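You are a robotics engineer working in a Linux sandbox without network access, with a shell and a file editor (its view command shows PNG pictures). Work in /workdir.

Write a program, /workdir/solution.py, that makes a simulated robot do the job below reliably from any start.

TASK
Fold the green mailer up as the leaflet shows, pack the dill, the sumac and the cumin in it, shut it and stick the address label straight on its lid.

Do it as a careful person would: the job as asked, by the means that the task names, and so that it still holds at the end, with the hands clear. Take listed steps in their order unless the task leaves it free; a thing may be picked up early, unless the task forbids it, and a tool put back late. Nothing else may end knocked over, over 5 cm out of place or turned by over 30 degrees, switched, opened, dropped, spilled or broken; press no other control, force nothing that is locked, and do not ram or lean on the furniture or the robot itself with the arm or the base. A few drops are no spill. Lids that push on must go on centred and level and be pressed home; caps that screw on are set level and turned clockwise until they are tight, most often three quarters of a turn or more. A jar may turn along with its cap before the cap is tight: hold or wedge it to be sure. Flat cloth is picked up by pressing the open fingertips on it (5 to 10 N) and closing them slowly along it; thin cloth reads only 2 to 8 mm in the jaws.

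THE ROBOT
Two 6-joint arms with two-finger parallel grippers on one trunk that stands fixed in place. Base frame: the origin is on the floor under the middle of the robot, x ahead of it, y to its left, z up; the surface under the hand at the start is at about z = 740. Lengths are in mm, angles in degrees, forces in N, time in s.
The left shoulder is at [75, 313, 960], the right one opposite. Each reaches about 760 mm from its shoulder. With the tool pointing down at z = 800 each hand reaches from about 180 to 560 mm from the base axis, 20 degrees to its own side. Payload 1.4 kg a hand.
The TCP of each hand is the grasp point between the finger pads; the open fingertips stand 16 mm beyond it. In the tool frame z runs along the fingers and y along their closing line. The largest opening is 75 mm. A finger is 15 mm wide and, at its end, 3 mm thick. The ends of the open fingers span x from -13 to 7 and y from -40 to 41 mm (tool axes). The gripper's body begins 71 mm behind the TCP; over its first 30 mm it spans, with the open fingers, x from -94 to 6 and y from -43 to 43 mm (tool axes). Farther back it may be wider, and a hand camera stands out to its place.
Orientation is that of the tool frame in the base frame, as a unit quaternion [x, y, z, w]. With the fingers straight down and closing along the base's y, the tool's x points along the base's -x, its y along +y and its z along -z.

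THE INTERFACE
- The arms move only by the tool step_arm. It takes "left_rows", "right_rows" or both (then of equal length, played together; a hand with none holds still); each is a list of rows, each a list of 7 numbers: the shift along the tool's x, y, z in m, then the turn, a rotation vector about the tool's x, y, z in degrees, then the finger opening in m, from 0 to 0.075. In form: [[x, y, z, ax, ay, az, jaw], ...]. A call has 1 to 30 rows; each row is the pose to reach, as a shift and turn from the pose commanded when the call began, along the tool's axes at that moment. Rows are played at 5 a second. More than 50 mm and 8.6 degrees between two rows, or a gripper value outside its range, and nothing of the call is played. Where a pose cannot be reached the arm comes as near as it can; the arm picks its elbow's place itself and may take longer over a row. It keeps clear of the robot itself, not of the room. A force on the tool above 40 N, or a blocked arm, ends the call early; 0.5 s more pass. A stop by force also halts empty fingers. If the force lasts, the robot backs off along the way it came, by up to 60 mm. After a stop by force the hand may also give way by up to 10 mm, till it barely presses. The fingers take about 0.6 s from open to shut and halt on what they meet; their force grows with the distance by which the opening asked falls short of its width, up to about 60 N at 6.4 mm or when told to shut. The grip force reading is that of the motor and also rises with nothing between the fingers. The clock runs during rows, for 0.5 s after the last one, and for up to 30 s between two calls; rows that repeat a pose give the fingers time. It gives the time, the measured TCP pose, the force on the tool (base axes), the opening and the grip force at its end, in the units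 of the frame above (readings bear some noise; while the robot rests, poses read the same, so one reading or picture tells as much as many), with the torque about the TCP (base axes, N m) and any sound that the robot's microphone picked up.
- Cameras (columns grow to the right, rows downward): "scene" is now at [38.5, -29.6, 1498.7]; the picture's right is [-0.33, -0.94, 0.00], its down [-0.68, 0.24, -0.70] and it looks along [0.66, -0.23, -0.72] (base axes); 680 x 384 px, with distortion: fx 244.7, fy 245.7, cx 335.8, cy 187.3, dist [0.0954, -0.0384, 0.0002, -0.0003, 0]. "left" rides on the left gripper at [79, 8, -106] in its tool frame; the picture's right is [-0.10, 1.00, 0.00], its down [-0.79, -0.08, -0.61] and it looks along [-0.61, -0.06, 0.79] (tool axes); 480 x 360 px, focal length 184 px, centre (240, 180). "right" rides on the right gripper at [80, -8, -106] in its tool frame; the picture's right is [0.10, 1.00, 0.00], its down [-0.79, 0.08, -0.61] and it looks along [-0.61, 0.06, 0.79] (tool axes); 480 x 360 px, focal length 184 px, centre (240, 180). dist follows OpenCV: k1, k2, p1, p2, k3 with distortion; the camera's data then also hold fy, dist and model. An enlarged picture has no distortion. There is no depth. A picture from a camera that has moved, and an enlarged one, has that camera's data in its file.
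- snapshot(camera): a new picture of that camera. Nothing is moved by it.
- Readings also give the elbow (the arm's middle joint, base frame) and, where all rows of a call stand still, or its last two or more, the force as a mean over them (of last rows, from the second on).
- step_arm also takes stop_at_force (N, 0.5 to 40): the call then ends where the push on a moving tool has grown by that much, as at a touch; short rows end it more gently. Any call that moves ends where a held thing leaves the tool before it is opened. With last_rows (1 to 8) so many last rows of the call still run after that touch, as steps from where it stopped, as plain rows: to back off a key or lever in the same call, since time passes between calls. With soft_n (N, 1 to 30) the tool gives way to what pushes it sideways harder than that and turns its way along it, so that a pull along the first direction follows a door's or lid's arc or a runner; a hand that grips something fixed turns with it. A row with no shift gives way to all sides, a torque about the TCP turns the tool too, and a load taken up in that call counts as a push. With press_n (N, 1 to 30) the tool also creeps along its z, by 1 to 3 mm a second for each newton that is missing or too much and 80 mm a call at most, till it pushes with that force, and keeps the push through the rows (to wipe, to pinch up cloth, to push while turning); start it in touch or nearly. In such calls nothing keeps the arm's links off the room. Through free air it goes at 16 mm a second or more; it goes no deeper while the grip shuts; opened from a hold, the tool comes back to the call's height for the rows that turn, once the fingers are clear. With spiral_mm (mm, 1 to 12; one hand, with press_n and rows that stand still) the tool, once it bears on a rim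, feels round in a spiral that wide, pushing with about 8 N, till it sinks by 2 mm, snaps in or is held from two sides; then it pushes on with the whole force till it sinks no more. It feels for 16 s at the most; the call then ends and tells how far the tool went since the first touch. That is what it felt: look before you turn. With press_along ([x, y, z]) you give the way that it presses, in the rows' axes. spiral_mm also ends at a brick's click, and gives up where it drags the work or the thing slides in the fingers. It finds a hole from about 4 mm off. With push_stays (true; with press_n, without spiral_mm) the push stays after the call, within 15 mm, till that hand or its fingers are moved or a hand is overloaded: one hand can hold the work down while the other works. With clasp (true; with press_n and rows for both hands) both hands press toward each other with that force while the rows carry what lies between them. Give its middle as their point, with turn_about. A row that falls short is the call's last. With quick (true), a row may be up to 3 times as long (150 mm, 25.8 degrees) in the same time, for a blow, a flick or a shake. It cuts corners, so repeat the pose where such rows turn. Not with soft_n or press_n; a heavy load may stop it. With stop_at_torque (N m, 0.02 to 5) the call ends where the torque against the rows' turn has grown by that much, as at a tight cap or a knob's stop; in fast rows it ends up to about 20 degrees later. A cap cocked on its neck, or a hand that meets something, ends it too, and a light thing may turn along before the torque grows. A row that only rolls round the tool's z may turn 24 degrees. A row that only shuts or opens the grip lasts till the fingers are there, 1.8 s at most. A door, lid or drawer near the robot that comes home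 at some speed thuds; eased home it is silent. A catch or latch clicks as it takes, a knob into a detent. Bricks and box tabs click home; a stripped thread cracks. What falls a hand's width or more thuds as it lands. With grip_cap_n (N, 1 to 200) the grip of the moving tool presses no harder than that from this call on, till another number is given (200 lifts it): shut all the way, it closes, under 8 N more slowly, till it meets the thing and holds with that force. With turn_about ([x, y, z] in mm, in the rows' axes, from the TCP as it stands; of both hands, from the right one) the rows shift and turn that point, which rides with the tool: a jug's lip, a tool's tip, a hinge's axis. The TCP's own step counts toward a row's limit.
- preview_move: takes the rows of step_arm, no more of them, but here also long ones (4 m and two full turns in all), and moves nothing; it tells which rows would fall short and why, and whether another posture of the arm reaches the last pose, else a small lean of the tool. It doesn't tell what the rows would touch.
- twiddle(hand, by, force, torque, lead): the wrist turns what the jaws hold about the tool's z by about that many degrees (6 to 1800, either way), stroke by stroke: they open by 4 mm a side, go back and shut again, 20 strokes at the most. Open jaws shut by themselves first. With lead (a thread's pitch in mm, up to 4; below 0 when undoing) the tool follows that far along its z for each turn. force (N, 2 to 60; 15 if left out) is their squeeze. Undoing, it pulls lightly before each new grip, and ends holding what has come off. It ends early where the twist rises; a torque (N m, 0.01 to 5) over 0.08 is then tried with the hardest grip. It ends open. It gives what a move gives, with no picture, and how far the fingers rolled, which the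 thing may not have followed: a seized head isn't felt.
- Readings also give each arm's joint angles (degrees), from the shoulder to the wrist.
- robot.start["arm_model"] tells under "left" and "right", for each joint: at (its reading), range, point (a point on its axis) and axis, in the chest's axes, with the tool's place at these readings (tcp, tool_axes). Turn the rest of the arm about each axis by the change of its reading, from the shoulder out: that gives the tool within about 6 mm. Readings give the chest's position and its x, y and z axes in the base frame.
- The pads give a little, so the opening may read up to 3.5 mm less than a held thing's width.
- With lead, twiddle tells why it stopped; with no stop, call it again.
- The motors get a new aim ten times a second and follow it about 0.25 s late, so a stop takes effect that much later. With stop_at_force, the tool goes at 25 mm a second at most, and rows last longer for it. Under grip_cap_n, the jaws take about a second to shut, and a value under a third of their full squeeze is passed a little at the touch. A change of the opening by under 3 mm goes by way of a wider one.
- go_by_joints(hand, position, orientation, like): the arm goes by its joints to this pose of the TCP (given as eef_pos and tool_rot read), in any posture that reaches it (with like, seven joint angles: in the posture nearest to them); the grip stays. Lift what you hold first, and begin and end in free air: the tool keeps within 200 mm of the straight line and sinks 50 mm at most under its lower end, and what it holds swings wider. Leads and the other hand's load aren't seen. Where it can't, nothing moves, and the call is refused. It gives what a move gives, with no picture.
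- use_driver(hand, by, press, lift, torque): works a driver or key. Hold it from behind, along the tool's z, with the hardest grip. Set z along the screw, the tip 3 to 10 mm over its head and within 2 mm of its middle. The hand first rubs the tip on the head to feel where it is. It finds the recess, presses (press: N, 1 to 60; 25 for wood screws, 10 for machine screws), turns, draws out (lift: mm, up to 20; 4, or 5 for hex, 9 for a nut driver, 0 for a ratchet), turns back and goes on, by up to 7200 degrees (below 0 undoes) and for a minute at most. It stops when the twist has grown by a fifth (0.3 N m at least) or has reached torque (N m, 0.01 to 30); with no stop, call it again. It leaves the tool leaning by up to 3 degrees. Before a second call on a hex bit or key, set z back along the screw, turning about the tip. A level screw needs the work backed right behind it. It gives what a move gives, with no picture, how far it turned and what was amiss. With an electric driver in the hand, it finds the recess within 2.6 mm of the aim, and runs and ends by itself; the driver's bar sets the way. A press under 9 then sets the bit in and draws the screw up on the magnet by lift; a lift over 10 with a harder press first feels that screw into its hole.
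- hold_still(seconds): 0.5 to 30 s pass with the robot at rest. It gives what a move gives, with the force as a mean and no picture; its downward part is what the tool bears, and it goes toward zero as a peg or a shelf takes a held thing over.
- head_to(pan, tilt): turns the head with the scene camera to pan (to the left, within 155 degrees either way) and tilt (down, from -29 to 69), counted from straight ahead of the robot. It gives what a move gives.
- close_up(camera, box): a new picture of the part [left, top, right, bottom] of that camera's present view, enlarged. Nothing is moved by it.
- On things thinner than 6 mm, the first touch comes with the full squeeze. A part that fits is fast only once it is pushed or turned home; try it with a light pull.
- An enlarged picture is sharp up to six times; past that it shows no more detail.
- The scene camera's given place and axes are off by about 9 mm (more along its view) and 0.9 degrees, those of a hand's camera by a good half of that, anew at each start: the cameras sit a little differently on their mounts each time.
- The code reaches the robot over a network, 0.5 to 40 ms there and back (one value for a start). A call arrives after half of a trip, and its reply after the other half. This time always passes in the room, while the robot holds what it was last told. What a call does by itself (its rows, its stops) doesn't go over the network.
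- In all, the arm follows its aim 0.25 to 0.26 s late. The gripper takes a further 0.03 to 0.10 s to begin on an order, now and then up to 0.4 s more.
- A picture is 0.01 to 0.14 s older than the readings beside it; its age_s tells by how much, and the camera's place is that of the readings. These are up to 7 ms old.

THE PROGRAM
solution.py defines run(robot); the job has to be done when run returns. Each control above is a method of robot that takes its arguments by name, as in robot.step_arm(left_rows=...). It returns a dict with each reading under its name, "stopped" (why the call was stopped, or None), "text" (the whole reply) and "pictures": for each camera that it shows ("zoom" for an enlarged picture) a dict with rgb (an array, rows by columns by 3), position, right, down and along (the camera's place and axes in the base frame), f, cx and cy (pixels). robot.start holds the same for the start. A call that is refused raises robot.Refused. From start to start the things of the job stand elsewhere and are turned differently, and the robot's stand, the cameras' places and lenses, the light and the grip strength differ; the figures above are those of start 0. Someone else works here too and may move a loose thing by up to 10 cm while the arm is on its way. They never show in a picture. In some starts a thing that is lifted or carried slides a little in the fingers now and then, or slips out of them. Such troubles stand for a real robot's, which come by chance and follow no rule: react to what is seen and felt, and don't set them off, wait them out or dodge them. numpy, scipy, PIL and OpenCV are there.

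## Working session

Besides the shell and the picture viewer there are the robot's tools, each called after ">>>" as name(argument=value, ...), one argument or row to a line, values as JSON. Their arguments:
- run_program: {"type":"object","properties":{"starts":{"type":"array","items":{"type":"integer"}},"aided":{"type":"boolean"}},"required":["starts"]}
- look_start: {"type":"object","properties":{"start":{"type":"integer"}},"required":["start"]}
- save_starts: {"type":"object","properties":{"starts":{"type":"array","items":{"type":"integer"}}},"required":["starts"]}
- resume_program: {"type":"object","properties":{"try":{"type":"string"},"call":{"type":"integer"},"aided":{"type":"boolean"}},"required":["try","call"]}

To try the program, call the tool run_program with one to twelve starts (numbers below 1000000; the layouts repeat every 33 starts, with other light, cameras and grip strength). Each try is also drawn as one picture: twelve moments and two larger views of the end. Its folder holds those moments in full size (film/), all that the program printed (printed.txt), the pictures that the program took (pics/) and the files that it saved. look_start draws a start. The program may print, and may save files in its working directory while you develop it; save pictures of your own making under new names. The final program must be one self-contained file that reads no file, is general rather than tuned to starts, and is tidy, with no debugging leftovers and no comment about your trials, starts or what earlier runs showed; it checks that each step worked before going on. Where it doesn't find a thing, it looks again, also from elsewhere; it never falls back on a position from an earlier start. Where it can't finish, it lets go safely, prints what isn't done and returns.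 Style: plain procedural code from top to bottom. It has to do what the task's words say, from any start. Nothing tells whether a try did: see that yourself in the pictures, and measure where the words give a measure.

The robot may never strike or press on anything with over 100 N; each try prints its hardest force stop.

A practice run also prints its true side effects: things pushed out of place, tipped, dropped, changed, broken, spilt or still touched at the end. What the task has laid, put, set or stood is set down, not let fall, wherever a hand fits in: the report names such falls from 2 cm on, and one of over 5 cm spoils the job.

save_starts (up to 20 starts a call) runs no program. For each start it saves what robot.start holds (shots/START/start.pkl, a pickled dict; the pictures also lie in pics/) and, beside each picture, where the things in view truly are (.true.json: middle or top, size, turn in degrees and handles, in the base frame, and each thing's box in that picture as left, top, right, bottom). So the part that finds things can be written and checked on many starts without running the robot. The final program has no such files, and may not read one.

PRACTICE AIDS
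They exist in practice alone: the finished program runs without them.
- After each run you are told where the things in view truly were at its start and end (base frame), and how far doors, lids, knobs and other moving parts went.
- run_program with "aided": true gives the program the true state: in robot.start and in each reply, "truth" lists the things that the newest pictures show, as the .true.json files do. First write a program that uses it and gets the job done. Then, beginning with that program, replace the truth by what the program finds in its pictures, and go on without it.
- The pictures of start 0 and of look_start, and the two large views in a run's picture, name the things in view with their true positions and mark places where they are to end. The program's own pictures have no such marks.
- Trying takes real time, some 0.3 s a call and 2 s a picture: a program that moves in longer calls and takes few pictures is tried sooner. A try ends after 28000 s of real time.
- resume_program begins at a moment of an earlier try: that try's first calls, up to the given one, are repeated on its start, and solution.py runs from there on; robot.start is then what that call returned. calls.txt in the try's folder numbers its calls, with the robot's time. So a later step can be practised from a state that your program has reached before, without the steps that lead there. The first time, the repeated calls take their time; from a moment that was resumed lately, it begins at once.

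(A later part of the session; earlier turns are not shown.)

```bash
cd /workdir && cat src/p3_box.py src/p3_things.py
```

```text
# ---------------------------------------------------------------- the mailer's panels

# The right half of the flat blank. For each panel: the panel that it hangs on, the x or y of its crease,
# the angles that the crease can take, and the panel's corners.
MIDDLE_PANELS = {
    "base": (None, 46.5, (0, 56), [(93, -46.5), (93, 46.5)]),
    "front": ("base", -46.5, (-10, 136), [(0, -87.5), (5.5, -89), (9.5, -93), (11, -98.5), (89.5, -98.5), (89.5, -46.5)]),
    "back": ("base", 46.5, (-6, 110), [(89.5, 46.5), (89.5, 99)]),
    "lid": ("back", 99, (-15, 94), [(81.7, 99), (81.7, 188)]),
    "tuck": ("lid", 188, (-10, 120), [(77, 188), (77, 213), (75.3, 221.5), (70.7, 228.3), (64, 232.8), (56, 234.5)])}
SIDE_PANELS = {
    "front ear": ("front", 89.5, (-20, 130), [(89.5, -96.5), (106, -96), (131, -81), (131, -52.5), (127.5, -49), (89.5, -49)]),
    "back ear": ("back", 89.5, (-20, 130), [(89.5, 49), (127.5, 49), (131, 52.5), (131, 81.5), (106, 96.5), (89.5, 96.7)]),
    "outer": ("base", 93, (0, 92), [(93, -47.7), (145.7, -47.7), (145.7, 47.7), (93, 47.7)]),
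    "top": ("outer", 145.7, (0, 92), [(145.7, -43.5), (152.8, -43.2), (152.8, 43.2), (145.7, 43.5)]),
    "inner": ("top", 152.8, (0, 110), [(152.8, -43.2), (202.5, -40.5), (202.5, 40.5), (152.8, 43.2)]),
    "wing": ("lid", 81.7, (-45, 120), [(81.7, 101), (94, 104.5), (100, 108), (112, 119), (125, 139), (125, 166), (81.7, 181)])}


def all_panels():
    panels = {}
    for name, (parent, y, span, half) in MIDDLE_PANELS.items():
        axis = (-1, 0, 0) if name in ("base", "front") else (1, 0, 0)
        corners = half + [(-x, y) for x, y in half[::-1] if x]
        panels[name] = dict(parent=parent, hinge=(0, y), axis=axis, span=span, corners=corners)
    for hand, side in SIDE.items():
        for name, (parent, x, span, corners) in SIDE_PANELS.items():
            panels[f"{hand} {name}"] = dict(parent=parent if parent in panels else f"{hand} {parent}", hinge=(side * x, 0),
                                            axis=(0, -side, 0), span=span, corners=[(side * x, y) for x, y in corners[::side]])
    for name, p in panels.items():
        p.update(hinge=np.r_[p["hinge"], CARD / 2], axis=np.array(p["axis"], float), corners=np.insert(p["corners"], 2, 0.0, 1),
                 line=[name] + (panels[p["parent"]]["line"] if p["parent"] else []))
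    return panels


PANELS = all_panels()
NAMES = list(PANELS)


def panel(fold, name):
    """Shift and turn that take a panel from the flat blank to where these crease angles put it.

    The base's angle is by how much the whole mailer is tipped back.
    """
    p, R = np.zeros(3), np.eye(3)
    for part in PANELS[name]["line"][::-1]:
        if fold.get(part, 0):
            Q, o = turn(*PANELS[part]["axis"] * fold[part]), PANELS[part]["hinge"]
            p, R = p + R @ (o - Q @ o), R @ Q
    return p, R


def on(fold, name, P):
    p, R = panel(fold, name)
    return p + np.asarray(P, float) @ R.T


def panel_map():
    """The flat blank at 4 pixels a mm from (-210, -110) on, with each panel's number plus one."""
    image = np.zeros((1400, 1680), np.uint8)
    for k, name in enumerate(NAMES):
        cv2.fillPoly(image, [np.round((PANELS[name]["corners"][:, :2] + [210, 110]) * 4).astype(np.int32)], k + 1)
    return image


PANEL_MAP = panel_map()


def panel_at(P):
    """The number of the panel at these points of the flat blank, or -1."""
    index = np.clip((P[..., :2] + [210, 110]) * 4 + 0.5, 0, [1679, 1399]).astype(int)
    return PANEL_MAP[index[..., 1], index[..., 0]].astype(int) - 1


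def panel_edges():
    """Points along all panels' edges in the flat blank, their outward normals and their panels' numbers."""
    rows = []
    for k, name in enumerate(NAMES):
        corners = PANELS[name]["corners"]
        for a, b in zip(corners, np.roll(corners, -1, 0)):
            count = round(np.linalg.norm(b - a) / 7)
            rows += [(a + (b - a) * (i + 0.5) / count, cross(unit(b - a), UP), k) for i in range(count)]
    return [np.array(column) for column in zip(*rows)]


EDGE, OUTWARD, OWNER = panel_edges()
IS_CUT = panel_at(EDGE + 0.7 * OUTWARD) < 0
HANGS_ON = np.array([[part in PANELS[name]["line"] for name in NAMES] for part in NAMES])


# ---------------------------------------------------------------- finding the mailer in any state

def card_look(cam):
    """For each pixel: how green it is, how like table or cut card it is, its green less its red, and its brightness."""
    rgb = cv2.GaussianBlur(cam["rgb"].astype(np.float32), (0, 0), 0.7)
    table, card, warm = S["colours"]
    green = (greenness(rgb) - table) / (card - table) > 0.62
    brown = cv2.dilate((warmth(rgb) > 0.62 * warm).astype(np.uint8) & ~green, np.ones((5, 5))) & ~green
    return np.dstack([green, brown, rgb[..., 1] - rgb[..., 0], np.log(rgb[..., 1] + 8)]).astype(np.float32)


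def panel_poses(place, fold):
    """The shifts and turns of all panels in the base frame."""
    poses = {None: frame(place)}
    for name, part in PANELS.items():
        (p, R), Q = poses[part["parent"]], turn(*part["axis"] * fold.get(name, 0))
        poses[name] = p + R @ (part["hinge"] - Q @ part["hinge"]), R @ Q
    return [np.array(column) for column in zip(*(poses[name] for name in NAMES))]


def visible_edges(cam, place, fold):
    """The edge points that should show in a picture.

    Gives their panels, their places and pixels, the edge's normals in the picture, and whether the edge should
    show by its colour (against the table, or as a cut) or only by the shade behind it.
    """
    shifts, turns = panel_poses(place, fold)
    eye = np.einsum("kji,kj->ki", turns, cam["position"] - shifts)
    flat = EDGE + OUTWARD * 0.8 * ~IS_CUT[:, None] + UP * CARD * (eye[OWNER, 2:] > CARD / 2)
    P = shifts[OWNER] + np.einsum("nij,nj->ni", turns[OWNER], flat)
    out, along = (np.einsum("nij,nj->ni", turns[OWNER], v) for v in (OUTWARD, np.cross(UP, OUTWARD)))
    ray = P - cam["position"]
    view = ray / np.linalg.norm(ray, axis=1)[:, None]
    side = np.cross(view, along)
    across = np.linalg.norm(side, axis=1)
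    side *= (np.sign((side * out).sum(1)) / (across + 1e-9))[:, None]
    rays = np.einsum("kji,snj->ksni", turns, ray + np.array([-0.4, -2.5, 3.0])[:, None, None] * side, optimize=True)
    far = (CARD / 2 - eye[:, 2, None, None]) / (rays[..., 2] + 1e-9)
    hit = panel_at(eye[:, None, None] + far[..., None] * rays) == np.arange(len(NAMES))[:, None, None]
    hidden = (hit[:, 0] & (far[:, 0] < 0.998) & (np.arange(len(NAMES))[:, None] != OWNER)).any(0)
    coloured = ~hit[:, 2].any(0) | IS_CUT & ((out * view).sum(1) < -0.55)
    shaded = IS_CUT & ((out * view).sum(1) > -0.1) & ~(hit[:, 2] & (far[:, 2] < 1.02)).any(0)
    uv = project(cam, P)
    normal = project(cam, P + side) - uv
    keep = ~hidden & hit[:, 1].any(0) & (coloured | shaded) & (across > 0.35)
    keep &= (uv > 5).all(1) & (uv < np.array(cam["rgb"].shape[1::-1]) - 5).all(1)
    return OWNER[keep], P[keep], uv[keep], (normal / np.linalg.norm(normal, axis=1)[:, None])[keep], coloured[keep]


def find_edges(look, uv, normal, coloured, reach):
    """How far outward of each pixel the card's edge lies, within reach, and a vote for each point.

    The vote is 1 where an edge was found, -1 where there plainly is none, and 0 where something hides it.
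    """
    s = np.arange(-reach - 3, reach + 3.1, 0.5)
    green, brown, tint, light = np.moveaxis(sample(look, uv[:, None] + s[None, :, None] * normal[:, None]), 2, 0)
    by_colour = (tint[:, 4:-8] - tint[:, 8:-4]) * (green[:, 1:-11] > 0.5) * (brown[:, 11:-1] > 0.5)
    by_shade = 30 * (light[:, 4:-8] - light[:, 8:-4]) * (green[:, 1:-11] > 0.5) * (green[:, 11:-1] > 0.5)
    step = np.where(coloured[:, None], by_colour, by_shade)
    peak = (step > 6) & (step >= cv2.dilate(step, np.ones((1, 7))))
    offset = s[6:-6][np.where(peak, np.abs(s[6:-6]), 99).argmin(1)]
    near = np.abs(s) <= 5
    plain = coloured & ((green[:, near].mean(1) > 0.9) | (brown[:, near].mean(1) > 0.9))
    return offset, np.where(peak.any(1), 1, -1 * plain)


def votes_for(cam, look, place, fold, reach=2):
    owner, _, uv, normal, coloured = visible_edges(cam, place, fold)
    return owner, find_edges(look, uv, normal, coloured, reach)[1] if len(owner) else owner


def fit_mailer(cam, look, place, fold, reaches):
    """Moves the mailer's place and crease angles a little, so that its edges lie on those in the picture."""
    spread = np.array([30, 30, 15] + [S["play"][name] for name in NAMES])
    x = guess = np.r_[place, [fold.get(name, 0) for name in NAMES]]
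    for reach in reaches:
        place, fold = x[:3], dict(zip(NAMES, x[3:]))
        owner, P, uv, normal, coloured = visible_edges(cam, place, fold)
        if len(owner) < 10:
            break
        offset, vote = find_edges(look, uv, normal, coloured, reach)
        shifts, turns = panel_poses(place, fold)
        ways = [np.tile(e, (len(P), 1)) for e in np.eye(3)[:2]] + [np.cross(UP, P - frame(place)[0]) / 57.3]
        ways += [np.cross(R @ part["axis"], P - p - R @ part["hinge"]) / 57.3 * HANGS_ON[k, owner, None]
                 for k, (part, p, R) in enumerate(zip(PANELS.values(), shifts, turns))]
        J = ((project(cam, P + np.array(ways)) - uv) * normal).sum(2).T
        change = np.zeros(len(x))
        for scale in max(0.8, reach / 4) * np.array([3, 2, 1, 1]):
            weight = (vote > 0) / (scale ** 2 + (offset - J @ change) ** 2) ** 2 * scale ** 2 / 4
            change = np.linalg.solve(J.T * weight @ J + np.diag(spread ** -2.0), J.T @ (weight * offset) + (guess - x) / spread ** 2)
        x = x + change
    return x[:3], dict(zip(NAMES, x[3:]))


def match_mailer(cam, look, place, fold):
    """The place at which the mailer's shadow shape covers the most green and the least table in the picture."""
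    scale = 5 * cam["f"] / np.linalg.norm(to_world([0, 0, 0], place) - cam["position"])
    evidence = cv2.resize(look[..., 0] - look[..., 1], None, fx=1 / scale, fy=1 / scale, interpolation=cv2.INTER_AREA)
    evidence, best = cv2.copyMakeBorder(evidence, *[60] * 4, cv2.BORDER_CONSTANT), (-np.inf,)
    for yaw in place[2] + np.arange(-30, 31, 5):
        middle, shape = project(cam, to_world([0, 0, 0], place)), np.zeros((121, 121), np.float32)
        for part, p, R in zip(PANELS.values(), *panel_poses([*place[:2], yaw], fold)):
            corners = (project(cam, p + part["corners"] @ R.T) - middle) / scale + 60
            cv2.fillPoly(shape, [np.round(corners * 16).astype(np.int32)], 1, shift=4)
        shape = cv2.erode(shape, np.ones((2, 2)))
        _, score, _, pixel = cv2.minMaxLoc(cv2.matchTemplate(evidence, shape, cv2.TM_CCORR))
        best = max(best, (score, yaw, pixel))
    goal = np.array(best[2]) * scale
    return np.r_[least_squares(lambda x: project(cam, [*x, TABLE]) - goal, place[:2], x_scale=100).x, best[1]]


def bent(fold, name, angle):
    """The fold with one crease at another angle. Tipping the base leaves the back wall as it stands."""
    more = {"back": fold["back"] + angle - fold["base"]} if name == "base" else {}
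    return {**fold, **more, name: angle}


def track_mailer(cam, look, place, fold):
    """Fits the mailer, and tries other angles for each crease whose panels the picture contradicts."""
    place, fold = fit_mailer(cam, look, place, fold, (16, 8, 4, 3))
    for k, name in 2 * list(enumerate(NAMES)):
        owner, vote = votes_for(cam, look, place, fold)
        own = vote[~HANGS_ON[NAMES.index("back"), owner] if name == "base" else HANGS_ON[k, owner]]
        if S["play"][name] < 2 or (own < 0).sum() < max(3, 0.2 * (own != 0).sum()):
            continue
        angles = np.arange(*PANELS[name]["span"], 2 if name in ("base", "back", "lid") else 4)
        scores = [votes_for(cam, look, place, bent(fold, name, a), 4)[1].sum() - abs(a - fold[name]) / 50 for a in angles]
        other_fit = fit_mailer(cam, look, place, bent(fold, name, angles[np.argmax(scores)]), (10, 5, 3))
        if votes_for(cam, look, *other_fit)[1].sum() > vote.sum() + 2:
            place, fold = other_fit
    vote = votes_for(cam, look, place, fold)[1]
    return vote.sum(), (vote < 0).sum(), place, fold


def see_mailer(cam, place, fold):
    """The mailer's place and fold in a picture, near those guesses or wherever else it fits better."""
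    look = card_look(cam)
    best = track_mailer(cam, look, place, fold)
    elsewhere = match_mailer(cam, look, best[2], best[3])
    if (np.abs(elsewhere - best[2]) > [7, 7, 5]).any() or best[1] > 0.15 * best[0]:
        best = max(best, track_mailer(cam, look, match_mailer(cam, look, place, fold), fold), key=lambda fit: fit[0])
    return best


# ---------------------------------------------------------------- finding the label

FEEDER = 75.0  # the label's height over the table
LABEL = np.array([(25, 35, 0), (-25, 35, 0), (-25, -35, 0), (25, -35, 0)], float)


def paper(cam, P, size):
    """How much like white paper each pixel is near the point P, with print up to size across wiped out."""
    pixels = size * cam["f"] / np.linalg.norm(P - cam["position"])
    light = cv2.GaussianBlur(cam["rgb"].astype(np.float32).min(2), (0, 0), 0.6)
    light = cv2.morphologyEx(light, cv2.MORPH_CLOSE, np.ones((int(pixels) | 1,) * 2))
    white = np.percentile(sample(light, project(cam, P + rectangle(24, 24)[0])[None]), 70)
    return np.clip(light / (white + 1), 0, 1)


def label_rim(x):
    """The label's rim on the feeder, for x = (x, y, yaw, height)."""
    P, N = rectangle(50, 70)
    return to_world(P + x[3] * UP, x), N @ frame(x)[1].T


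def search_label(cam):
    """The rough place of the white label on the front of its dark feeder, and how well that fits."""
    light = from_above(cam, TABLE + FEEDER, 2).min(2)
    light = np.clip(cv2.morphologyEx(light, cv2.MORPH_CLOSE, np.ones((3, 3))) / np.percentile(light[50:250], 80), 0, 1)
    return best_match(light - 0.25, LABEL, range(-140, -39, 5), 12, 2)


def see_label():
    """The label's place on its feeder as (x, y, yaw, height), seen from the head."""
    place, share = search_label(scene_view())
    zoom = scene_zoom(to_world([0, 0, FEEDER], place), 70)
    x, agree = fit_rim(zoom, paper(zoom, to_world([0, 0, FEEDER], place), 3), label_rim, [*place, FEEDER], [20, 20, 20, 0.01], (16, 8, 3))
    if agree < 0.5:
        raise Trouble("the label was not found")
    return x
```

```bash
cd /workdir && cat src/p4_ready.py src/aids.py
```

```text
# ---------------------------------------------------------------- getting ready

SQUARE = turn(0, 0, -90)
SURVEY = [(0, 10, 0, 60, 30, 120), (-45, 20, -10, 40, -10, 90), (-90, 0, -15, 0, 0, 70), (-130, 15, -10, -50, 0, 80),
          (-90, 45, 0, 30, 10, 90), (-90, 55, -10, -40, 60, 90), (-45, 0, -30, 0, 40, 80), (0, 0, -35, 40, 20, 80),
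          (0, 35, 0, 120, 40, 80), (20, 20, -20, 100, 120, 70), (50, 15, 0, 60, 80, 80), (0, 0, 15, 40, -40, 70)]


def own_axes(hand, camera, lean_out=0, lean_y=0):
    """Tool axes in the box frame, given as for the right hand and mirrored for the left."""
    return grip_axes(camera if hand == RIGHT else 180 - camera, SIDE[hand] * lean_out, lean_y)


def parked(hand, jaw=75):
    return np.array([230, -SIDE[hand] * 460, 965.0]), SQUARE @ own_axes(hand, -40), jaw, np.zeros(3)


def settle(hand):
    """Sends the arm by its joints to its aim, so that the commanded pose is known exactly."""
    p, R = command(hand, S["aim"][hand])
    S["reply"] = S["robot"].go_by_joints(hand=hand, position=p.tolist(),
                                         orientation=Rotation.from_matrix(R).as_quat().tolist())
    S["sent"][hand] = p, R


def wake_up():
    start = S["robot"].start
    S.update(reply=start, head=np.zeros(6), box=np.array([400, 0, -90.0]),
             model={}, cal={}, mount={}, sent={}, aim={}, q={}, lead={}, bias={}, fold={})
    for hand in HANDS:
        S["model"][hand] = arm_model(start, hand)
        S["cal"][hand] = np.r_[np.zeros(18), 0.4, 0, 0]
        (p, R), cam = reading(hand), start["pictures"][hand]
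        S["mount"][hand] = R.T @ (cam["position"] - p), R.T @ axes_of(cam)
        take_over(hand, 75)
    S["reply"] = S["robot"].head_to(pan=0, tilt=62)
    move(step=45, left=[parked(LEFT)], right=[parked(RIGHT)])
    for hand in HANDS:
        settle(hand)


def find_flat_blank():
    cam = scene_view()
    place, share = search_blank(cam)
    if share < 0.4:
        raise Trouble("the flat mailer was not found")
    S["box"] = fit_blank(cam, place, (8, 4, 3))[0]
    zoom = scene_zoom(to_world([0, 60, 0]), 200)
    S["box"] = fit_blank(zoom, S["box"], (20, 10, 5, 3))[0]
    return zoom


def survey():
    """Finds the blank, and sets the head's camera right by the blank's known size."""
    zoom = find_flat_blank()
    S["head"] = S["head"] + fit_camera(zoom, S["box"], (6, 4, 3))[0]
    S["edge"] = find_table_edge(shifted(S["wide"], S["head"]), S["box"])[0]
    note_frame()


def calibration_shot(hand, shots):
    cam, raw = hand_view(hand)
    x, agree = fit_camera(cam, S["box"], (40, 25, 12, 6, 3, 3) if len(shots) < 4 else (18, 10, 5, 3))
    if agree > 60:
        shots.append((raw, joints(hand), shifted(cam, x)))
        fit_arm(hand, shots)


def finish_calibration(hand, shots):
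    misfit = fit_arm(hand, shots, fingertips(hand, shots))
    log(hand, len(misfit), misfit.mean(), misfit.max(), S["cal"][hand][12:15])


def calibrate_arms():
    """Each hand looks at the blank from many sides, which shows where its readings are off."""
    middle = np.array([np.clip(S["box"][0], 385, 430), np.clip(S["box"][1], -60, 60), -90])
    for hand in HANDS:
        shots = []
        for camera, lean_out, lean_y, x, y, z in SURVEY:
            aim = pose([SIDE[hand] * x, y, z], own_axes(hand, camera, lean_out, lean_y), 75, place=middle)
            if solve(hand, aim[0], aim[1], S["q"][hand])[1] < 1:
                move(step=45, **{hand: [aim, aim]})
                calibration_shot(hand, shots)
        finish_calibration(hand, shots)
        move(step=45, **{hand: [parked(hand)]})


# ---------------------------------------------------------------- practice aids (not in the final program)
import pickle, base64, zlib, builtins, time as _time
np.set_printoptions(precision=1, suppress=True, linewidth=220)
DEV = dict(calls=0, truth={}, t0=_time.process_time())


def log(*a):
    with open('log.txt', 'a') as f:
        builtins.print(*[round(float(x), 1) if isinstance(x, (float, np.floating)) else x for x in a], file=f)


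class Counted:
    def __init__(self, robot):
        self.r = robot; self.start = robot.start; self.Refused = robot.Refused
        self.keep(robot.start)

    def keep(self, reply):
        t = reply.get('truth')
        if t:
            t = t['things'] if isinstance(t, dict) else t
            DEV['fresh'] = {x['name'] for x in t}
            DEV['truth'].update({x['name']: x for x in t})

    def __getattr__(self, name):
        def call(**k):
            try:
                reply = getattr(self.r, name)(**k)
            except self.Refused as e:
                log('REFUSED', name, str(e)[:200]); raise
            DEV['calls'] += 1
            self.keep(reply)
            for line in reply.get('text', '').split('\n'):
                if name in ('step_arm', 'hold_still') and line and not line.startswith(('clock', 'left_', 'right_', 'chest', 'head', 'left joints', 'right joints', 'stops so far', 'truth')):
                    log('  #%d TEXT' % DEV['calls'], line[:200])
            return reply
        return call


def note_miss(hand, tip, q, miss):
    if miss > 12 or miss > 1.5 and DEV.get('lastmiss') != DEV['calls']:
        DEV['lastmiss'] = DEV['calls']
        log('UNREACH', hand, to_box(tip), q, miss)


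def note_reply(reply):
    if reply['stopped']:
        log('  #%d STOPPED' % DEV['calls'], reply['stopped'])


def note_picture(reply):
    pass


def short(name):
    n = name.replace('green mailer ', '')
    return {'lid': 'lid', 'tuck flap': 'tuck', 'left lid wing': 'lwg', 'right lid wing': 'rwg'}.get(n) or ''.join(w[0] for w in n.split())


def true_angles():
    return {short(k): v['now'] for k, v in DEV['truth'].items() if 'now' in v}


def true_box():
    m = DEV['truth'].get('green mailer')
    return m and np.array([*m['centre'][:2], m['yaw']])


def fmt(v, d=0):
    return '[' + ' '.join('%g' % (round(float(x), d) + 0) for x in v) + ']'


def angs(tag=''):
    m = DEV['truth'].get('green mailer')
    if not m or 'dev_frame' not in S:
        return
    off = true_place() - S['box']; last = DEV.setdefault('last', {}); out = []
    for k, v in true_angles().items():
        if abs(v - last.get(k, 0)) > 1.4:
            last[k] = v; out.append('%s=%.0f' % (k, v))
    off = np.r_[turn(0, 0, -S['box'][2])[:2, :2] @ off[:2], off[2]]
    if np.abs(true_place() - last.get('box', 0)).max() > 2.5:
        last['box'] = true_place(); out.append('box' + fmt(true_place()))
    if np.abs(off).max() > 1.6: out.append('off' + fmt(off))
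    if m['tilt'] > 1 or m['centre'][2] > 742.5: out.append('z%g tilt%g' % (m['centre'][2] - 741, m['tilt']))
    if out: log('    ', tag, *out)


def rq(tag, *hands):
    B = frame(S['box'])[1]; out = []
    for h in hands:
        tip, R = where(h); aim = S['aim'][h]; rot = B.T @ turn_of(R @ aim[1].T)
        out += [h[0].upper() + fmt(to_box(tip)), 'e' + fmt(B.T @ (tip - aim[0])), 'F' + fmt(B.T @ force(h))]
        if np.abs(rot).max() > 2: out.append('r' + fmt(rot))
        if opening(h) > 0.5: out.append('op%.1f g%.0f' % (opening(h), S['reply'][h + '_grip_force']))
    log('#%d t%.0f' % (DEV['calls'], S['reply']['clock']), tag, *out)
    angs()


def see(*names):
    """Small zooms that make the truth of these panels fresh."""
    mid = {'front': (0, -72), 'back': (0, 72), 'lid': (0, 143), 'tuck': (0, 210), 'front ear': (108, -72), 'back ear': (108, 72), 'wing': (100, 145), 'outer': (120, 0), 'top': (149, 0), 'inner': (178, 0)}
    for n in names:
        x, y = mid[n.replace('left ', '').replace('right ', '')]
        scene_zoom(to_world(on(S['fold'], n, [-x if 'left' in n else x, y, 0])), 65)
    locate(); angs()


def peek(P=(0, 20, 40), radius=110):
    scene_zoom(to_world(P), radius); angs()


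def hpeek(hand):
    S['robot'].snapshot(camera=hand)


def mark(name):
    state = {k: v for k, v in S.items() if k != 'robot'}
    if 'wide' in state: state['wide'] = dict(state['wide'], rgb=np.zeros_like(state['wide']['rgb']))
    state['reply'] = {k: v for k, v in state['reply'].items() if k not in ('pictures', 'truth', 'text')}
    pickle.dump((DEV['calls'], base64.b64encode(zlib.compress(pickle.dumps((state, DEV['truth'])))).decode()), open('mark_%s.pkl' % name, 'wb'))
    log('=== MARK', name, DEV['calls'], 't%.0f' % S['reply']['clock'])


def dev_run(robot, stages, resume=None):
    if resume:
        DEV['calls'] = resume[0]
        state, DEV['truth'] = pickle.loads(zlib.decompress(base64.b64decode(resume[1])))
        DEV['fresh'] = set()
        S.update(state)
    S['robot'] = Counted(robot)
    try:
        for stage in stages:
            stage()
            mark(stage.__name__)
    except Trouble as t:
        log('TROUBLE', t); angs(); peek()
    except Exception:
        import traceback; log(traceback.format_exc()[-900:])


def note_frame():
    t = true_box()
    if t is not None:
        S['dev_frame'] = (t, S['box'].copy())
    log('frame', S['box'], 'true', t, 'head', S['head'], 'edge', S['edge'][0], S['edge'][1] * 57)


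def mine(P):
    t, m = S['dev_frame']
    return to_world(to_box(P, t), m)


def true_place():
    t = true_box()
    return np.r_[mine([t[0], t[1], TABLE])[:2], t[2] - S['dev_frame'][0][2] + S['dev_frame'][1][2]]


LONG = {'fw': 'front', 'bw': 'back', 'lid': 'lid', 'tuck': 'tuck'}
for _h in HANDS:
    for _a, _b in (('fe', 'front ear'), ('be', 'back ear'), ('ow', 'outer'), ('wt', 'top'), ('iw', 'inner'), ('wg', 'wing')):
        LONG[_h[0] + _a] = _h + ' ' + _b


def collect(tag, before=None):
    data = dict(tag=tag, call=DEV['calls'], before=before, box=S['box'], fold=dict(S['fold']), truth=dict(DEV['truth']), fresh=DEV['fresh'],
                q={h: joints(h) for h in HANDS}, jaw={h: opening(h) for h in HANDS}, aim=dict(S['aim']))
    pickle.dump(data, open('c_%03d.pkl' % DEV['calls'], 'wb'))


def held_label_error(slope, gap):
    t = DEV['truth']['address label']
    c = to_box(mine(np.array(t['centre'])))
    return np.clip([c[0] - SPOT[0], c[1] + 35 * cos(t['tilt']) - SPOT[1] - 35, wrap(t['yaw'] - true_box()[2])], -15, 15)


def locate():
    if 'dev_frame' in S:
        import sys
        before = S['box'], dict(S['fold'])
        scene_view()
        S['box'] = true_place()
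        S['fold'].update({LONG[k]: v for k, v in true_angles().items()})
        P = np.vstack([on(S['fold'], n, [p]) for n, p in (('tuck', (0, 234, 0)), ('lid', (0, 188, 0)), ('front', (0, -98, 0)), ('left inner', (-150, 0, 0)), ('right inner', (150, 0, 0)), ('base', (0, -46, 0)))])
        cam = shifted(S['wide'], S['head']); uv = project(cam, to_world(P))
        mid = to_world((P.max(0) + P.min(0)) / 2)
        scene_zoom(mid, max(115, 1.15 * np.abs(uv[:, 1] - project(cam, mid)[1]).max() * np.linalg.norm(mid - cam['position']) / cam['f'] + 20))
        collect(sys._getframe(1).f_code.co_name, before)
        S['box'] = true_place()
        S['fold'].update({LONG[k]: v for k, v in true_angles().items()})


def find_tins():
    if 'wide' in S and 'dev_frame' in S and S['aim'][LEFT][0][0] < 250: scene_view(); scene_zoom(np.array([520, 370, TABLE]), 260); collect('tins')
    return {n: mine(np.array(DEV['truth'][n]['centre']) - [0, 0, 11]) for n in TINS}


def find_label():
    t = DEV['truth']['address label']
    return np.r_[mine(np.array(t['centre']))[:2], t['yaw'] - S['dev_frame'][0][2] + S['dev_frame'][1][2], FEEDER]


def log_label():
    t = DEV['truth']['address label']
    log('     label', fmt(to_box(mine(np.array(t['centre'])))), 'yaw', t['yaw'] - true_box()[2], 'tilt', t['tilt'], 'z', fmt(np.array(t['foot_top_z']) - 740), {k: v for k, v in t.items() if k not in ('name', 'centre', 'size', 'yaw', 'tilt', 'foot_top_z', 'box')} or '')
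```

```bash
cd /workdir && cat src/p5_fold.py
```

```text
# ---------------------------------------------------------------- folding

STOP = 136  # the creases of the walls go no farther


def fingertip(P, Q, push=(0, 0, 0), place=None):
    """An aim that puts the lowest corner of the shut fingertips at the height of P."""
    corners = np.array([(x, y, 0) for x in (-7, 5) for y in (-3, 3)]) @ Q.T
    return pose(np.asarray(P, float) - corners[:, 2].min() * UP, Q, 0, push, place)


def drag(goal):
    """Slides the mailer over the table with both hands' fingertips pressed on its side flaps."""
    held, none, down = S["box"], np.zeros(3), -10 * UP

    def aim(hand, place, gap=0, push=none):
        P = to_world([SIDE[hand] * 122, 0, 0], place)
        Q = own_axes(hand, 0, 12, -np.clip((P[0] - 390) / 8, 0, 22))
        return fingertip([0, 0, CARD + gap], Q, SQUARE.T @ push, [P[0], P[1], -90])

    travel(**{hand: [aim(hand, held, gap) for gap in (107, 12)] for hand in HANDS})
    move(step=6, **{hand: [aim(hand, held), aim(hand, held, 0, down)] for hand in HANDS})
    for _ in range(4):
        error, path = goal - S["box"], {}
        if (np.abs(error) < [3, 10, 2]).all():
            break
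        for hand in HANDS:
            way = aim(hand, held + error)[0] - aim(hand, held)[0]
            pull = 2.5 * way / max(np.linalg.norm(way), 12)
            path[hand] = [aim(hand, held + error * t, 0, down + pull) for t in (0, 0.33, 0.67, 1, 1)]
        move(step=10, **path)
        held, S["box"] = held + error, goal
        locate()
        log("dragged", S["box"] - goal)
    feet = {hand: np.r_[where(hand)[0][:2], S["aim"][hand][0][2]] for hand in HANDS}
    move(step=25, **{hand: [(feet[hand] + z * UP, S["aim"][hand][1], 0, push) for z, push in ((0, down), (4, none), (60, none))]
                     for hand in HANDS})
    locate()
    rq("off", *HANDS)


def edge_at(y):
    return S["edge"][0] + S["edge"][1] * y


def note_neighbours():
    """Notes the rims of the tins' board and of the label's feeder, between which the mailer is folded."""
    tins = find_tins()
    along = tins["cumin"] - tins["dill"]
    S["board"] = to_world(rectangle(260, 120, 30)[0], [*tins["sumac"][:2], np.degrees(np.arctan2(along[1], along[0]))])
    S["feeder"] = to_world(rectangle(120, 122, 30)[0] + [0, 47, 0], find_label())


def lane(x, left, right):
    """The y for the mailer's middle at x that leaves it so much room to the board and, if it can, to the feeder."""
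    board, feeder = S["board"], S["feeder"]
    most = (board[:, 1] - np.interp(np.abs(board[:, 0] - x - 10), [60, 75, 230, 240], [left, 140, 140, 0])).min()
    least = (feeder[:, 1] + np.interp(np.abs(feeder[:, 0] - x - 15), [85, right / 2, 260], [right, 150, 140])).max()
    return min(max(most, min(most + 30, least - 40)), max(least, 15), 130)


def berth(x, left, right):
    """A square place for the mailer, at x or as much farther as the table's edge asks."""
    x = max(x, edge_at(S["box"][1]) + 52)
    return np.array([x, lane(x, left, right), -90])


def square_blank():
    """Lays the blank square to the robot, with its front wall over the table's edge."""
    note_neighbours()
    x = max(min(edge_at(0) + 68, 345), edge_at(0) + 25)
    y = lane(x, 215, 222)
    goal = np.array([x + edge_at(y) - edge_at(0), y, -90 - np.degrees(S["edge"][1])])
    log("edge", S["edge"], "goal", goal)
    drag(goal)


def peak_for(rest):
    """How far a crease has to be bent and held to stay at rest."""
    return 18 + rest / 0.66


def lever_aim(angle, loaded, x=-52):
    """The left hand's slanted finger under the tuck flap, with the back wall at that angle."""
    fold = {"back": angle, "lid": loaded * np.interp(angle, [0, 25, 100], [0, 11, 6])}
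    P = on(fold, "tuck", [x, 200, -5 - 18 * max(0, cos(angle + 14))])
    for lean in range(0, 31, 3):
        aim = pose(P, grip_axes(-90, -55, -lean), 0, 1.5 * loaded * panel(fold, "tuck")[1][:, 2])
        q = reach(LEFT, aim)
        if q is not None and q[2] > 42 and q[3] < 83:
            break
    return aim


def lever_lid(start, peak, seconds=4):
    """Bends the back wall to peak by the tuck flap, lets it spring back and draws the finger out."""
    move(step=18, left=[lever_aim(angle, 1) for angle in np.linspace(start, peak, 9)])
    wait(seconds)
    rq("peak", *HANDS); peek(); scene_zoom(to_world([0, 50, 20]), 50); angs()
    low = 0.66 * (peak - 18) - 10
    move(step=25, left=[lever_aim(angle, 0) for angle in np.linspace(peak, low, 6)] + [lever_aim(low, 0, -150)])


def flap_pin(z, push=0):
    """Both right fingertips over the right side flap, well behind the table's edge."""
    y = np.clip(edge_at(S["box"][1]) - S["box"][0] + 52, 16, 28)
    return pose([176, y, CARD + z], grip_axes(-90, 0, np.interp(S["box"][0], [270, 290], [3, 0])), 20, -push * UP)


def raise_lid():
    """Tips the blank over the table's edge, gets a finger under the tuck flap and lifts the back wall by it."""
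    edge = edge_at(S["box"][1]) - S["box"][0]
    spot, press = np.array([25, max(edge - 22, -91), CARD]), grip_axes(0, 5, 18 if S["box"][0] < 330 else 0)
    beside = lever_aim(16, 0, -150)
    travel(right=[fingertip(spot + z * UP, press) for z in (60, 10)],
           left=[(beside[0] + 70 * UP, *beside[1:]), beside])
    trim(RIGHT)
    move(step=2.5, right=[fingertip(spot, press), fingertip(spot + [0, 1, -0.38 * (edge - spot[1])], press)])
    rq("tipped", RIGHT)
    move(step=25, left=[lever_aim(16, 0)])
    move(step=5, right=[fingertip(spot + 14 * UP, press)])
    spot = np.array([80, max(edge + 40, -22), CARD])
    pin = grip_axes(0, np.interp(spot[1], [-22, 15], [41, 34]), -np.interp(S["box"][0], [275, 340], [3, 12]) - 0.35 * (spot[1] + 22))
    move(right=[fingertip(spot + z * UP, pin) for z in (55, 25)])
    move(step=5, right=[fingertip(spot, pin), fingertip(spot, pin, -21 * UP)])
    locate()
    rq("pinned", *HANDS)
    lever_lid(20, 90)
    move(step=20, right=[fingertip(spot + d, pin) for d in ([0, 0, 0], [20, -10, 60], [110, -20, 110])])
    locate()
    rq("raised", *HANDS)


def move_back():
    drag(berth(min(372, edge_at(0) + 140), 215, 222))


def wall_grip(x, tilt, angle, jaw, lean, push=(0, 0, 0), out=0):
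    """A hand on the front wall, which stands at angle to the table while the base is tipped back by tilt."""
    crease = np.array([x, 46.5 - 93 * cos(tilt), CARD / 2 + 93 * sin(tilt)])
    Q = turn(90 - angle, 0, 0) @ grip_axes(0 if lean > 0 else 180, lean)
    return pose(crease + 24 * np.array([0, -cos(angle), sin(angle)]) - out * Q[:, 2], Q, jaw, push)


def raise_front():
    """Presses the lid down, which lifts the front wall off the table, takes that wall and folds it up."""
    tilt, press = S["fold"]["back"], own_axes(LEFT, -20, 20, -15)
    lid = [fingertip(on({"back": angle}, "lid", [-25, 128, CARD + gap]), press)
           for angle, gap in ((tilt, 60), (tilt, 14), *((a, 1) for a in np.linspace(tilt, 0, 5)))]
    travel(left=lid[:2], right=[pose([120, -70, 190], grip_axes(0, 10, -20), 70)])
    move(step=10, left=lid[2:] + [fingertip([-25, 128, CARD], press, -8 * UP)])
    rq("pressed", LEFT); peek()
    start = max(tilt, 56)
    grip = wall_grip(40, tilt, tilt, 70, 5)[0], wall_grip(40, tilt, start, 70, 5)[1], 70, np.zeros(3)
    travel(right=[(grip[0] - 55 * grip[1][:, 2], *grip[1:])])
    move(step=15, right=[grip])
    move(right=[changed(RIGHT, jaw=jaw) for jaw in (50, 30, 15, 0, 0)])
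    rq("gripped", *HANDS); peek()
    move(step=25, left=[fingertip([-25, 128, CARD], press), fingertip([-60, 120, 60], press), fingertip([-190, 60, 110], press)])
    move(step=10, right=[wall_grip(40, tilt * (1 - t), start + (80 - start) * t, 0, 5, -5 * t * UP) for t in np.linspace(0.1, 1, 6)])
    rq("down", RIGHT)
    slide(RIGHT, berth(372, 215, 222), 5)
    move(right=[wall_grip(40, 0, angle, 0, 5, -9 * UP) for angle in (85, 95, 105, 110)])
    wait(3)
    rq("over", RIGHT); peek()
    move(right=[wall_grip(40, 0, angle, 0, 5, -4 * UP) for angle in (100, 85, 75)])
    move(right=[wall_grip(40, 0, 75, jaw, 5) for jaw in (30, 60)] + [wall_grip(40, 0, 75, 60, 5, out=45)])
    locate()
    rq("let", RIGHT)


def touching(P, normal, Q, push=0):
    """An aim that brings the shut fingertips against a panel at its point P and pushes along the normal."""
    corners = np.array([(x, y, 0) for x in (-7, 5) for y in (-3, 3)]) @ Q.T
    return pose(P - (corners @ normal).max() * normal, Q, 0, push * normal)


def crease_front():
    """The left hand pins the base while the right lays the front wall far over it."""
    spot, pin, Q = np.array([-35, 16, CARD]), own_axes(LEFT, -90, 30, -8), own_axes(RIGHT, 0, 30, -8)

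    def aim(angle, push, gap=0):
        fold = {"front": angle}
        return touching(on(fold, "front", [30, -87, -gap]), panel(fold, "front")[1][:, 2], Q, push)

    start, peak = S["fold"]["front"], STOP + 6
    behind = aim(start, 0, 22)
    travel(left=[fingertip(spot + z * UP, pin) for z in (90, 14)], right=[(behind[0] + 70 * UP, *behind[1:]), behind])
    move(step=5, left=[fingertip(spot, pin), fingertip(spot, pin, -19 * UP)])
    rq("pinned", *HANDS)
    move(step=10, right=[aim(a, np.interp(a, [start, 110], [0, 5.5])) for a in np.linspace(start, peak, 10)])
    wait(4)
    rq("creased", *HANDS); peek()
    move(step=15, right=[aim(a, 0) for a in np.linspace(peak, 80, 5)] + [aim(80, 0, 10)])
    move(step=25, left=[fingertip(spot + d, pin) for d in ([0, 0, 0], [0, 0, 65], [-150, -20, 110])],
         right=[changed(RIGHT, d) for d in ([0, 0, 0], [20, 0, 70], [120, 20, 90])])
    locate()
    rq("let", *HANDS)


def crease_back():
    """The right hand holds the right flap down while the left lays the lid far over the base."""
    start = S["fold"]["back"] - 10
    beside = lever_aim(start, 0, -150)
    travel(right=[flap_pin(107), flap_pin(14)], left=[raised(beside, 30), beside])
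    move(step=6, right=[flap_pin(0), flap_pin(0, 21)])
    move(step=25, left=[lever_aim(start, 0)])
    rq("held", *HANDS)
    lever_lid(start + 5, STOP + 5, 8)
    see("back")
    move(step=35, right=[flap_pin(0), flap_pin(60), pose([185, -50, 110], grip_axes(-90), 20)],
         left=[pose([-190, y, z], own_axes(LEFT, camera, lean, -12), 0) for y, z, camera, lean in ((95, 145, -90, 42), (35, 135, -80, 35), (-50, 110, -60, 20))])
    locate()
    rq("let", *HANDS); see("back")


def front_grip(hand, angle, jaw, x=60, z=26, push=0):
    """A hand astride the front wall, which stands at angle."""
    return pose([SIDE[hand] * x, -46.5 - z * cos(angle), z], own_axes(hand, 0, 28, angle - 90), jaw, -push * UP)


def hold_front(hand, angle, x=60, z=26):
    """Takes the front wall and presses the mailer on the table with it."""
    travel(**{hand: [front_grip(hand, angle, 45, x + 25, 100), front_grip(hand, angle, 45, x + 12, 62)]})
    move(step=15, **{hand: [front_grip(hand, angle, 45, x, z)]})
    trim(hand)
    move(**{hand: [front_grip(hand, angle, jaw, x, z) for jaw in (25, 10, 0, 0)] + [front_grip(hand, angle, 0, x, z, 10)]})
    locate()
    rq("hold", hand)


def let_go(hand):
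    move(**{hand: [changed(hand, push=(0, 0, 0))] + [changed(hand, jaw=jaw, push=(0, 0, 0)) for jaw in (20, 40, 40)]})
    move(step=25, **{hand: [changed(hand, [SIDE[hand] * x, 0, z]) for x, z in ((15, 50), (80, 80))]})


# How the pushing hand is held (camera, lean outward, lean to the lid) as an ear turns from -10 to 150 degrees.
EAR_TOOL = {"back": [(-90, 38, 8), (-90, 42, -5), (-85, 42, -24), (-40, 37, -27), (-5, 33, -24), (0, 28, -24)],
            "front": [(10, 22, -18), (10, 28, -15), (0, 32, -14), (0, 36, -8), (0, 38, 0), (0, 38, 0)]}


def ear_aim(hand, wall, angle, push=0, gap=0):
    name = f"{hand} {wall} ear"
    fold = {wall: S["fold"][wall], name: angle}
    tool = [np.interp(angle, np.linspace(-10, 150, 6), column) for column in np.transpose(EAR_TOOL[wall])]
    out, y = (118, 62) if wall == "back" else (np.interp(angle, [10, 50, 100, 140], [118, 126, 126, 120]), -60)
    P = on(fold, name, [SIDE[hand] * out, y, -gap])
    return touching(P, panel(fold, name)[1][:, 2], own_axes(hand, *tool), push)


def fold_ear(hand, wall):
    start, peak = S["fold"].get(f"{hand} {wall} ear", 0), 158 if wall == "back" else 150
    behind = ear_aim(hand, wall, start, gap=20)
    out = to_world([SIDE[hand] * 12, 0, 0]) - to_world([0, 0, 0])
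    travel(**{hand: [(behind[0] + out - back * behind[1][:, 2], *behind[1:]) for back in (90, 25)] + [behind]})
    trim(hand)
    rq("behind", hand)
    move(step=10, **{hand: [ear_aim(hand, wall, a, 1.5 if wall == "back" else 2.3) for a in np.linspace(start, 86, 6)]})
    rq("half", hand); peek()
    move(step=10, **{hand: [ear_aim(hand, wall, a, 1.5) for a in np.linspace(86, peak, 6)[1:]]})
    wait(3)
    rq("peak", *HANDS); peek()
    move(step=20, **{hand: [ear_aim(hand, wall, a) for a in np.linspace(peak, 70, 4)]})
    move(step=30, **{hand: [changed(hand, [SIDE[hand] * x, 0, z]) for x, z in ((30, 10), (70, 80))]})
    locate()
    rq("let", hand)


def other(hand):
    return LEFT if hand == RIGHT else RIGHT


def carried(hand, place, lift=0, push=0):
    """The aim of the hand that holds the mailer, with the mailer at another place."""
    tip, R = S["aim"][hand][:2]
    return pose(to_box(tip) + lift * UP, frame(S["box"])[1].T @ R, 0, -push * UP, place)


def slide(hand, place, push, lift=0):
    """Takes the mailer to a place with the hand that holds it, if it isn't near it yet."""
    if (np.abs(place - S["box"]) > [20, 10, 4]).any():
        ways = (S["box"], 0, 0), (S["box"], lift, 0), (place, lift, 0), (place, 0, 0), (place, 0, push)
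        move(step=12, **{hand: [carried(hand, *way) for way in ways]})
        S["box"] = place
        locate()


def left_ears():
    hold_front(RIGHT, 80)
    slide(RIGHT, berth(375, 215, 222), 10)
    for wall in ("back", "front"):
        fold_ear(LEFT, wall)
    let_go(RIGHT)
    locate()


def right_ears():
    hold_front(LEFT, 80)
    slide(LEFT, berth(380, 212, 280), 10, 25)
    for wall in ("back", "front"):
        fold_ear(RIGHT, wall)


def end_grip(hand, jaw, y, z, lean=33, push=0):
    """A hand astride the mailer's end."""
    return pose([SIDE[hand] * 89.5, y, z], own_axes(hand, -90, 0, -lean), jaw, -push * UP)


def hold_ears():
    """Takes both ears of the right end in one pinch and draws them down, which stands both walls upright."""
    hand = RIGHT
    move(left=[front_grip(LEFT, 89, 0, push=10)])
    travel(right=[end_grip(hand, 40, -25, 100), end_grip(hand, 40, 8, 55)])
    locate()
    move(step=15, right=[end_grip(hand, 40, 23, 28)])
    trim(hand)
    move(right=[end_grip(hand, jaw, 23, 28) for jaw in (20, 8, 0, 0, 0)], grip_cap_n=5)
    rq("one", hand); see("back")
    move(step=4, right=[end_grip(hand, 0, 19, 16)])
    wait(2)
    rq("drawn", hand); see("back")
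    for _ in range(3):
        move(step=6, right=[changed(hand, jaw=34, push=(0, 0, 0)), end_grip(hand, 34, 10, 18, 30), end_grip(hand, 34, 5, 13, 30)])
        trim(hand)
        rq("astride", hand); see("back")
        move(right=[end_grip(hand, jaw, 5, 13, 30) for jaw in (15, 5, 0, 0, 0)])
        rq("both", hand); see("back")
        move(step=3, right=[end_grip(hand, 0, 3, 6), end_grip(hand, 0, 3, 5)])
        rq("drawn", hand); see("back")
        if to_box(where(hand)[0])[2] < 12:
            break
    move(right=[end_grip(hand, jaw, 3, 6, push=4) for jaw in (0, 0)], grip_cap_n=200)
    let_go(LEFT)
    locate()
    rq("held", hand); see("back", "front")


def side_aim(hand, P, lean, jaw, push=(0, 0)):
    """The hand at a side wall with the tip of its upper finger at P, which is given as (outward, up)."""
    Q = own_axes(hand, -90, lean, -np.interp(lean, [0, 37, 50], [24, 22, 10]))
    across = Q[:, 1] * np.sign(Q[0, 1]) * SIDE[hand]
    return pose([SIDE[hand] * P[0], -12, P[1]] + across * jaw / 2, Q, jaw, [SIDE[hand] * push[0], 0, push[1]])


def flap_aim(hand, angle, load):
    """The upper finger under the straight side flap, which stands at angle."""
    radius = np.interp(angle, [12, 40], [96, 76])
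    P = np.array([93, 1.4]) + radius * np.array([cos(angle), sin(angle)]) + 4 * np.array([sin(angle), -cos(angle)])
    P[1] = max(P[1], 6)
    return side_aim(hand, P, 50, np.interp(angle, [20, 75], [0, 56]), load * np.array([-sin(angle), cos(angle)]))


def roll_aim(hand, roll, load):
    """The upper finger on the inner wall, rolled over by that angle, and the lower one beside the outer wall."""
    knots = [0, 30, 60, 90, 120, 150]
    out, lean, jaw = (np.interp(roll, knots, v) for v in ([189, 189, 189, 190, 195, 202], [50, 50, 46, 37, 21, 6], [56, 62, 67, 61, 52, 37]))
    fold = {"right outer": 90, "right top": min(roll, 90), "right inner": max(roll - 90, 0)}
    P = on(fold, "right inner", [out, 0, -np.interp(roll, [0, 40], [2, 0])])[::2]
    return side_aim(hand, P, lean, jaw, load * np.array([-max(cos(roll), 0), -sin(roll)]))


def raised(aim, height):
    return (aim[0] + height * UP, *aim[1:])


def roll_side(hand, place):
    """The other hand lifts the mailer and takes it to place, while this one raises the side flap and rolls it in."""
    holder, height = other(hand), 70
    tip, R = carried(holder, place)[:2]
    move(step=20, **{holder: [carried(holder, S["box"]), carried(holder, S["box"], 20), carried(holder, place, height + 3)]})
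    S["box"] = place
    tilt = turn(*to_world([0, -3 * SIDE[holder], 0]) - to_world([0, 0, 0]))
    travel(**{hand: [raised(side_aim(hand, P, lean, 0), height) for P, lean in (((215, 60), 40), ((228, 15), 50), ((228, -14), 50))]})
    rq("lifted", *HANDS)
    move(step=15, **{hand: [raised(flap_aim(hand, 0, 0), height - 20)]})
    move(step=10, **{holder: [(tip + height * UP, tilt @ R, 0, np.zeros(3))], hand: [raised(flap_aim(hand, 12, 1.5), height)]})
    rq("under", *HANDS); peek((SIDE[hand] * 100, 0, 60), 130)
    steps = list(zip(np.linspace(20, 90, 8), height * np.array([1, 1, 0.8, 0.6, 0.4, 0.2, 0.05, 0])))
    move(step=12, **{hand: [raised(flap_aim(hand, a, 1.5), z) for a, z in steps],
                     holder: [(tip + z * UP, tilt @ R, 0, -4 * UP * (z == 0)) for a, z in steps]})
    locate()
    rq("up", *HANDS); see("back", "front")
    clicks = S["clicks"]
    move(step=6, **{hand: [roll_aim(hand, 0, 1.5)] + [roll_aim(hand, r, np.interp(r, [100, 150], [3.2, 0])) for r in np.linspace(0, 150, 16)]})
    rq("rolled", *HANDS); peek((SIDE[hand] * 80, 0, 40), 90)
    for attempt in range(3):
        lock_side(hand, (9.3, 8.6, 10)[attempt], clicks)
        if S["clicks"] > clicks:
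            break
    move(**{hand: [changed(hand, jaw=jaw, push=(0, 0, 0)) for jaw in (12, 20, 30)]})
    rq("open", hand); peek((SIDE[hand] * 80, 0, 40), 90); see("back", "front")
    if S["clicks"] == clicks:
        raise Trouble(f"the {hand} side did not click")


def lock_side(hand, jaw, clicks):
    """Pinches the side's walls together at their foot, where the tab can't wedge, and draws the tab down into its slot."""
    move(step=4, **{hand: [side_aim(hand, (62, 11), 5, 36)]})
    trim(hand, 2)
    rq("low", hand); peek((SIDE[hand] * 80, 0, 40), 90)
    move(step=1.5, **{hand: [side_aim(hand, (84.5, 10), 0, jaw)] * 3})
    rq("pinched", hand); peek((SIDE[hand] * 80, 0, 40), 90)
    for z, push in ((6, 4), (5, 12)):
        if S["clicks"] == clicks and opening(hand) < 12:
            move(step=2, **{hand: [side_aim(hand, (84.5, z), 0, jaw, (0, -push))]})
            rq("press", hand); peek((SIDE[hand] * 80, 0, 40), 90)


def roll_left():
    roll_side(LEFT, S["box"])


def leave_end(hand):
    """Opens the fingers and lifts them off the mailer's end."""
    move(**{hand: [changed(hand, jaw=jaw, push=(0, 0, 0)) for jaw in (10, 20, 30, 30)]})
    move(step=25, **{hand: [changed(hand, d) for d in ([0, -22, 55], [SIDE[hand] * 40, -35, 85])]})


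def change_hands():
    locate()
    move(step=8, left=[end_grip(LEFT, 30, -4, 14)])
    trim(LEFT)
    move(left=[end_grip(LEFT, jaw, -4, 14) for jaw in (20, 10, 0, 0)])
    leave_end(RIGHT)
    locate()
    rq("changed", *HANDS); see("back", "front")


def roll_right():
    roll_side(RIGHT, berth(395, 140, 305))


def free_box():
    leave_end(RIGHT)
    travel(right=[parked(RIGHT)])
    slide(LEFT, berth(400, 140, 150), 0)
    leave_end(LEFT)
    travel(left=[parked(LEFT)])
    locate()
    peek(); see("back", "front", "left inner", "right inner"); log(true_angles())
```

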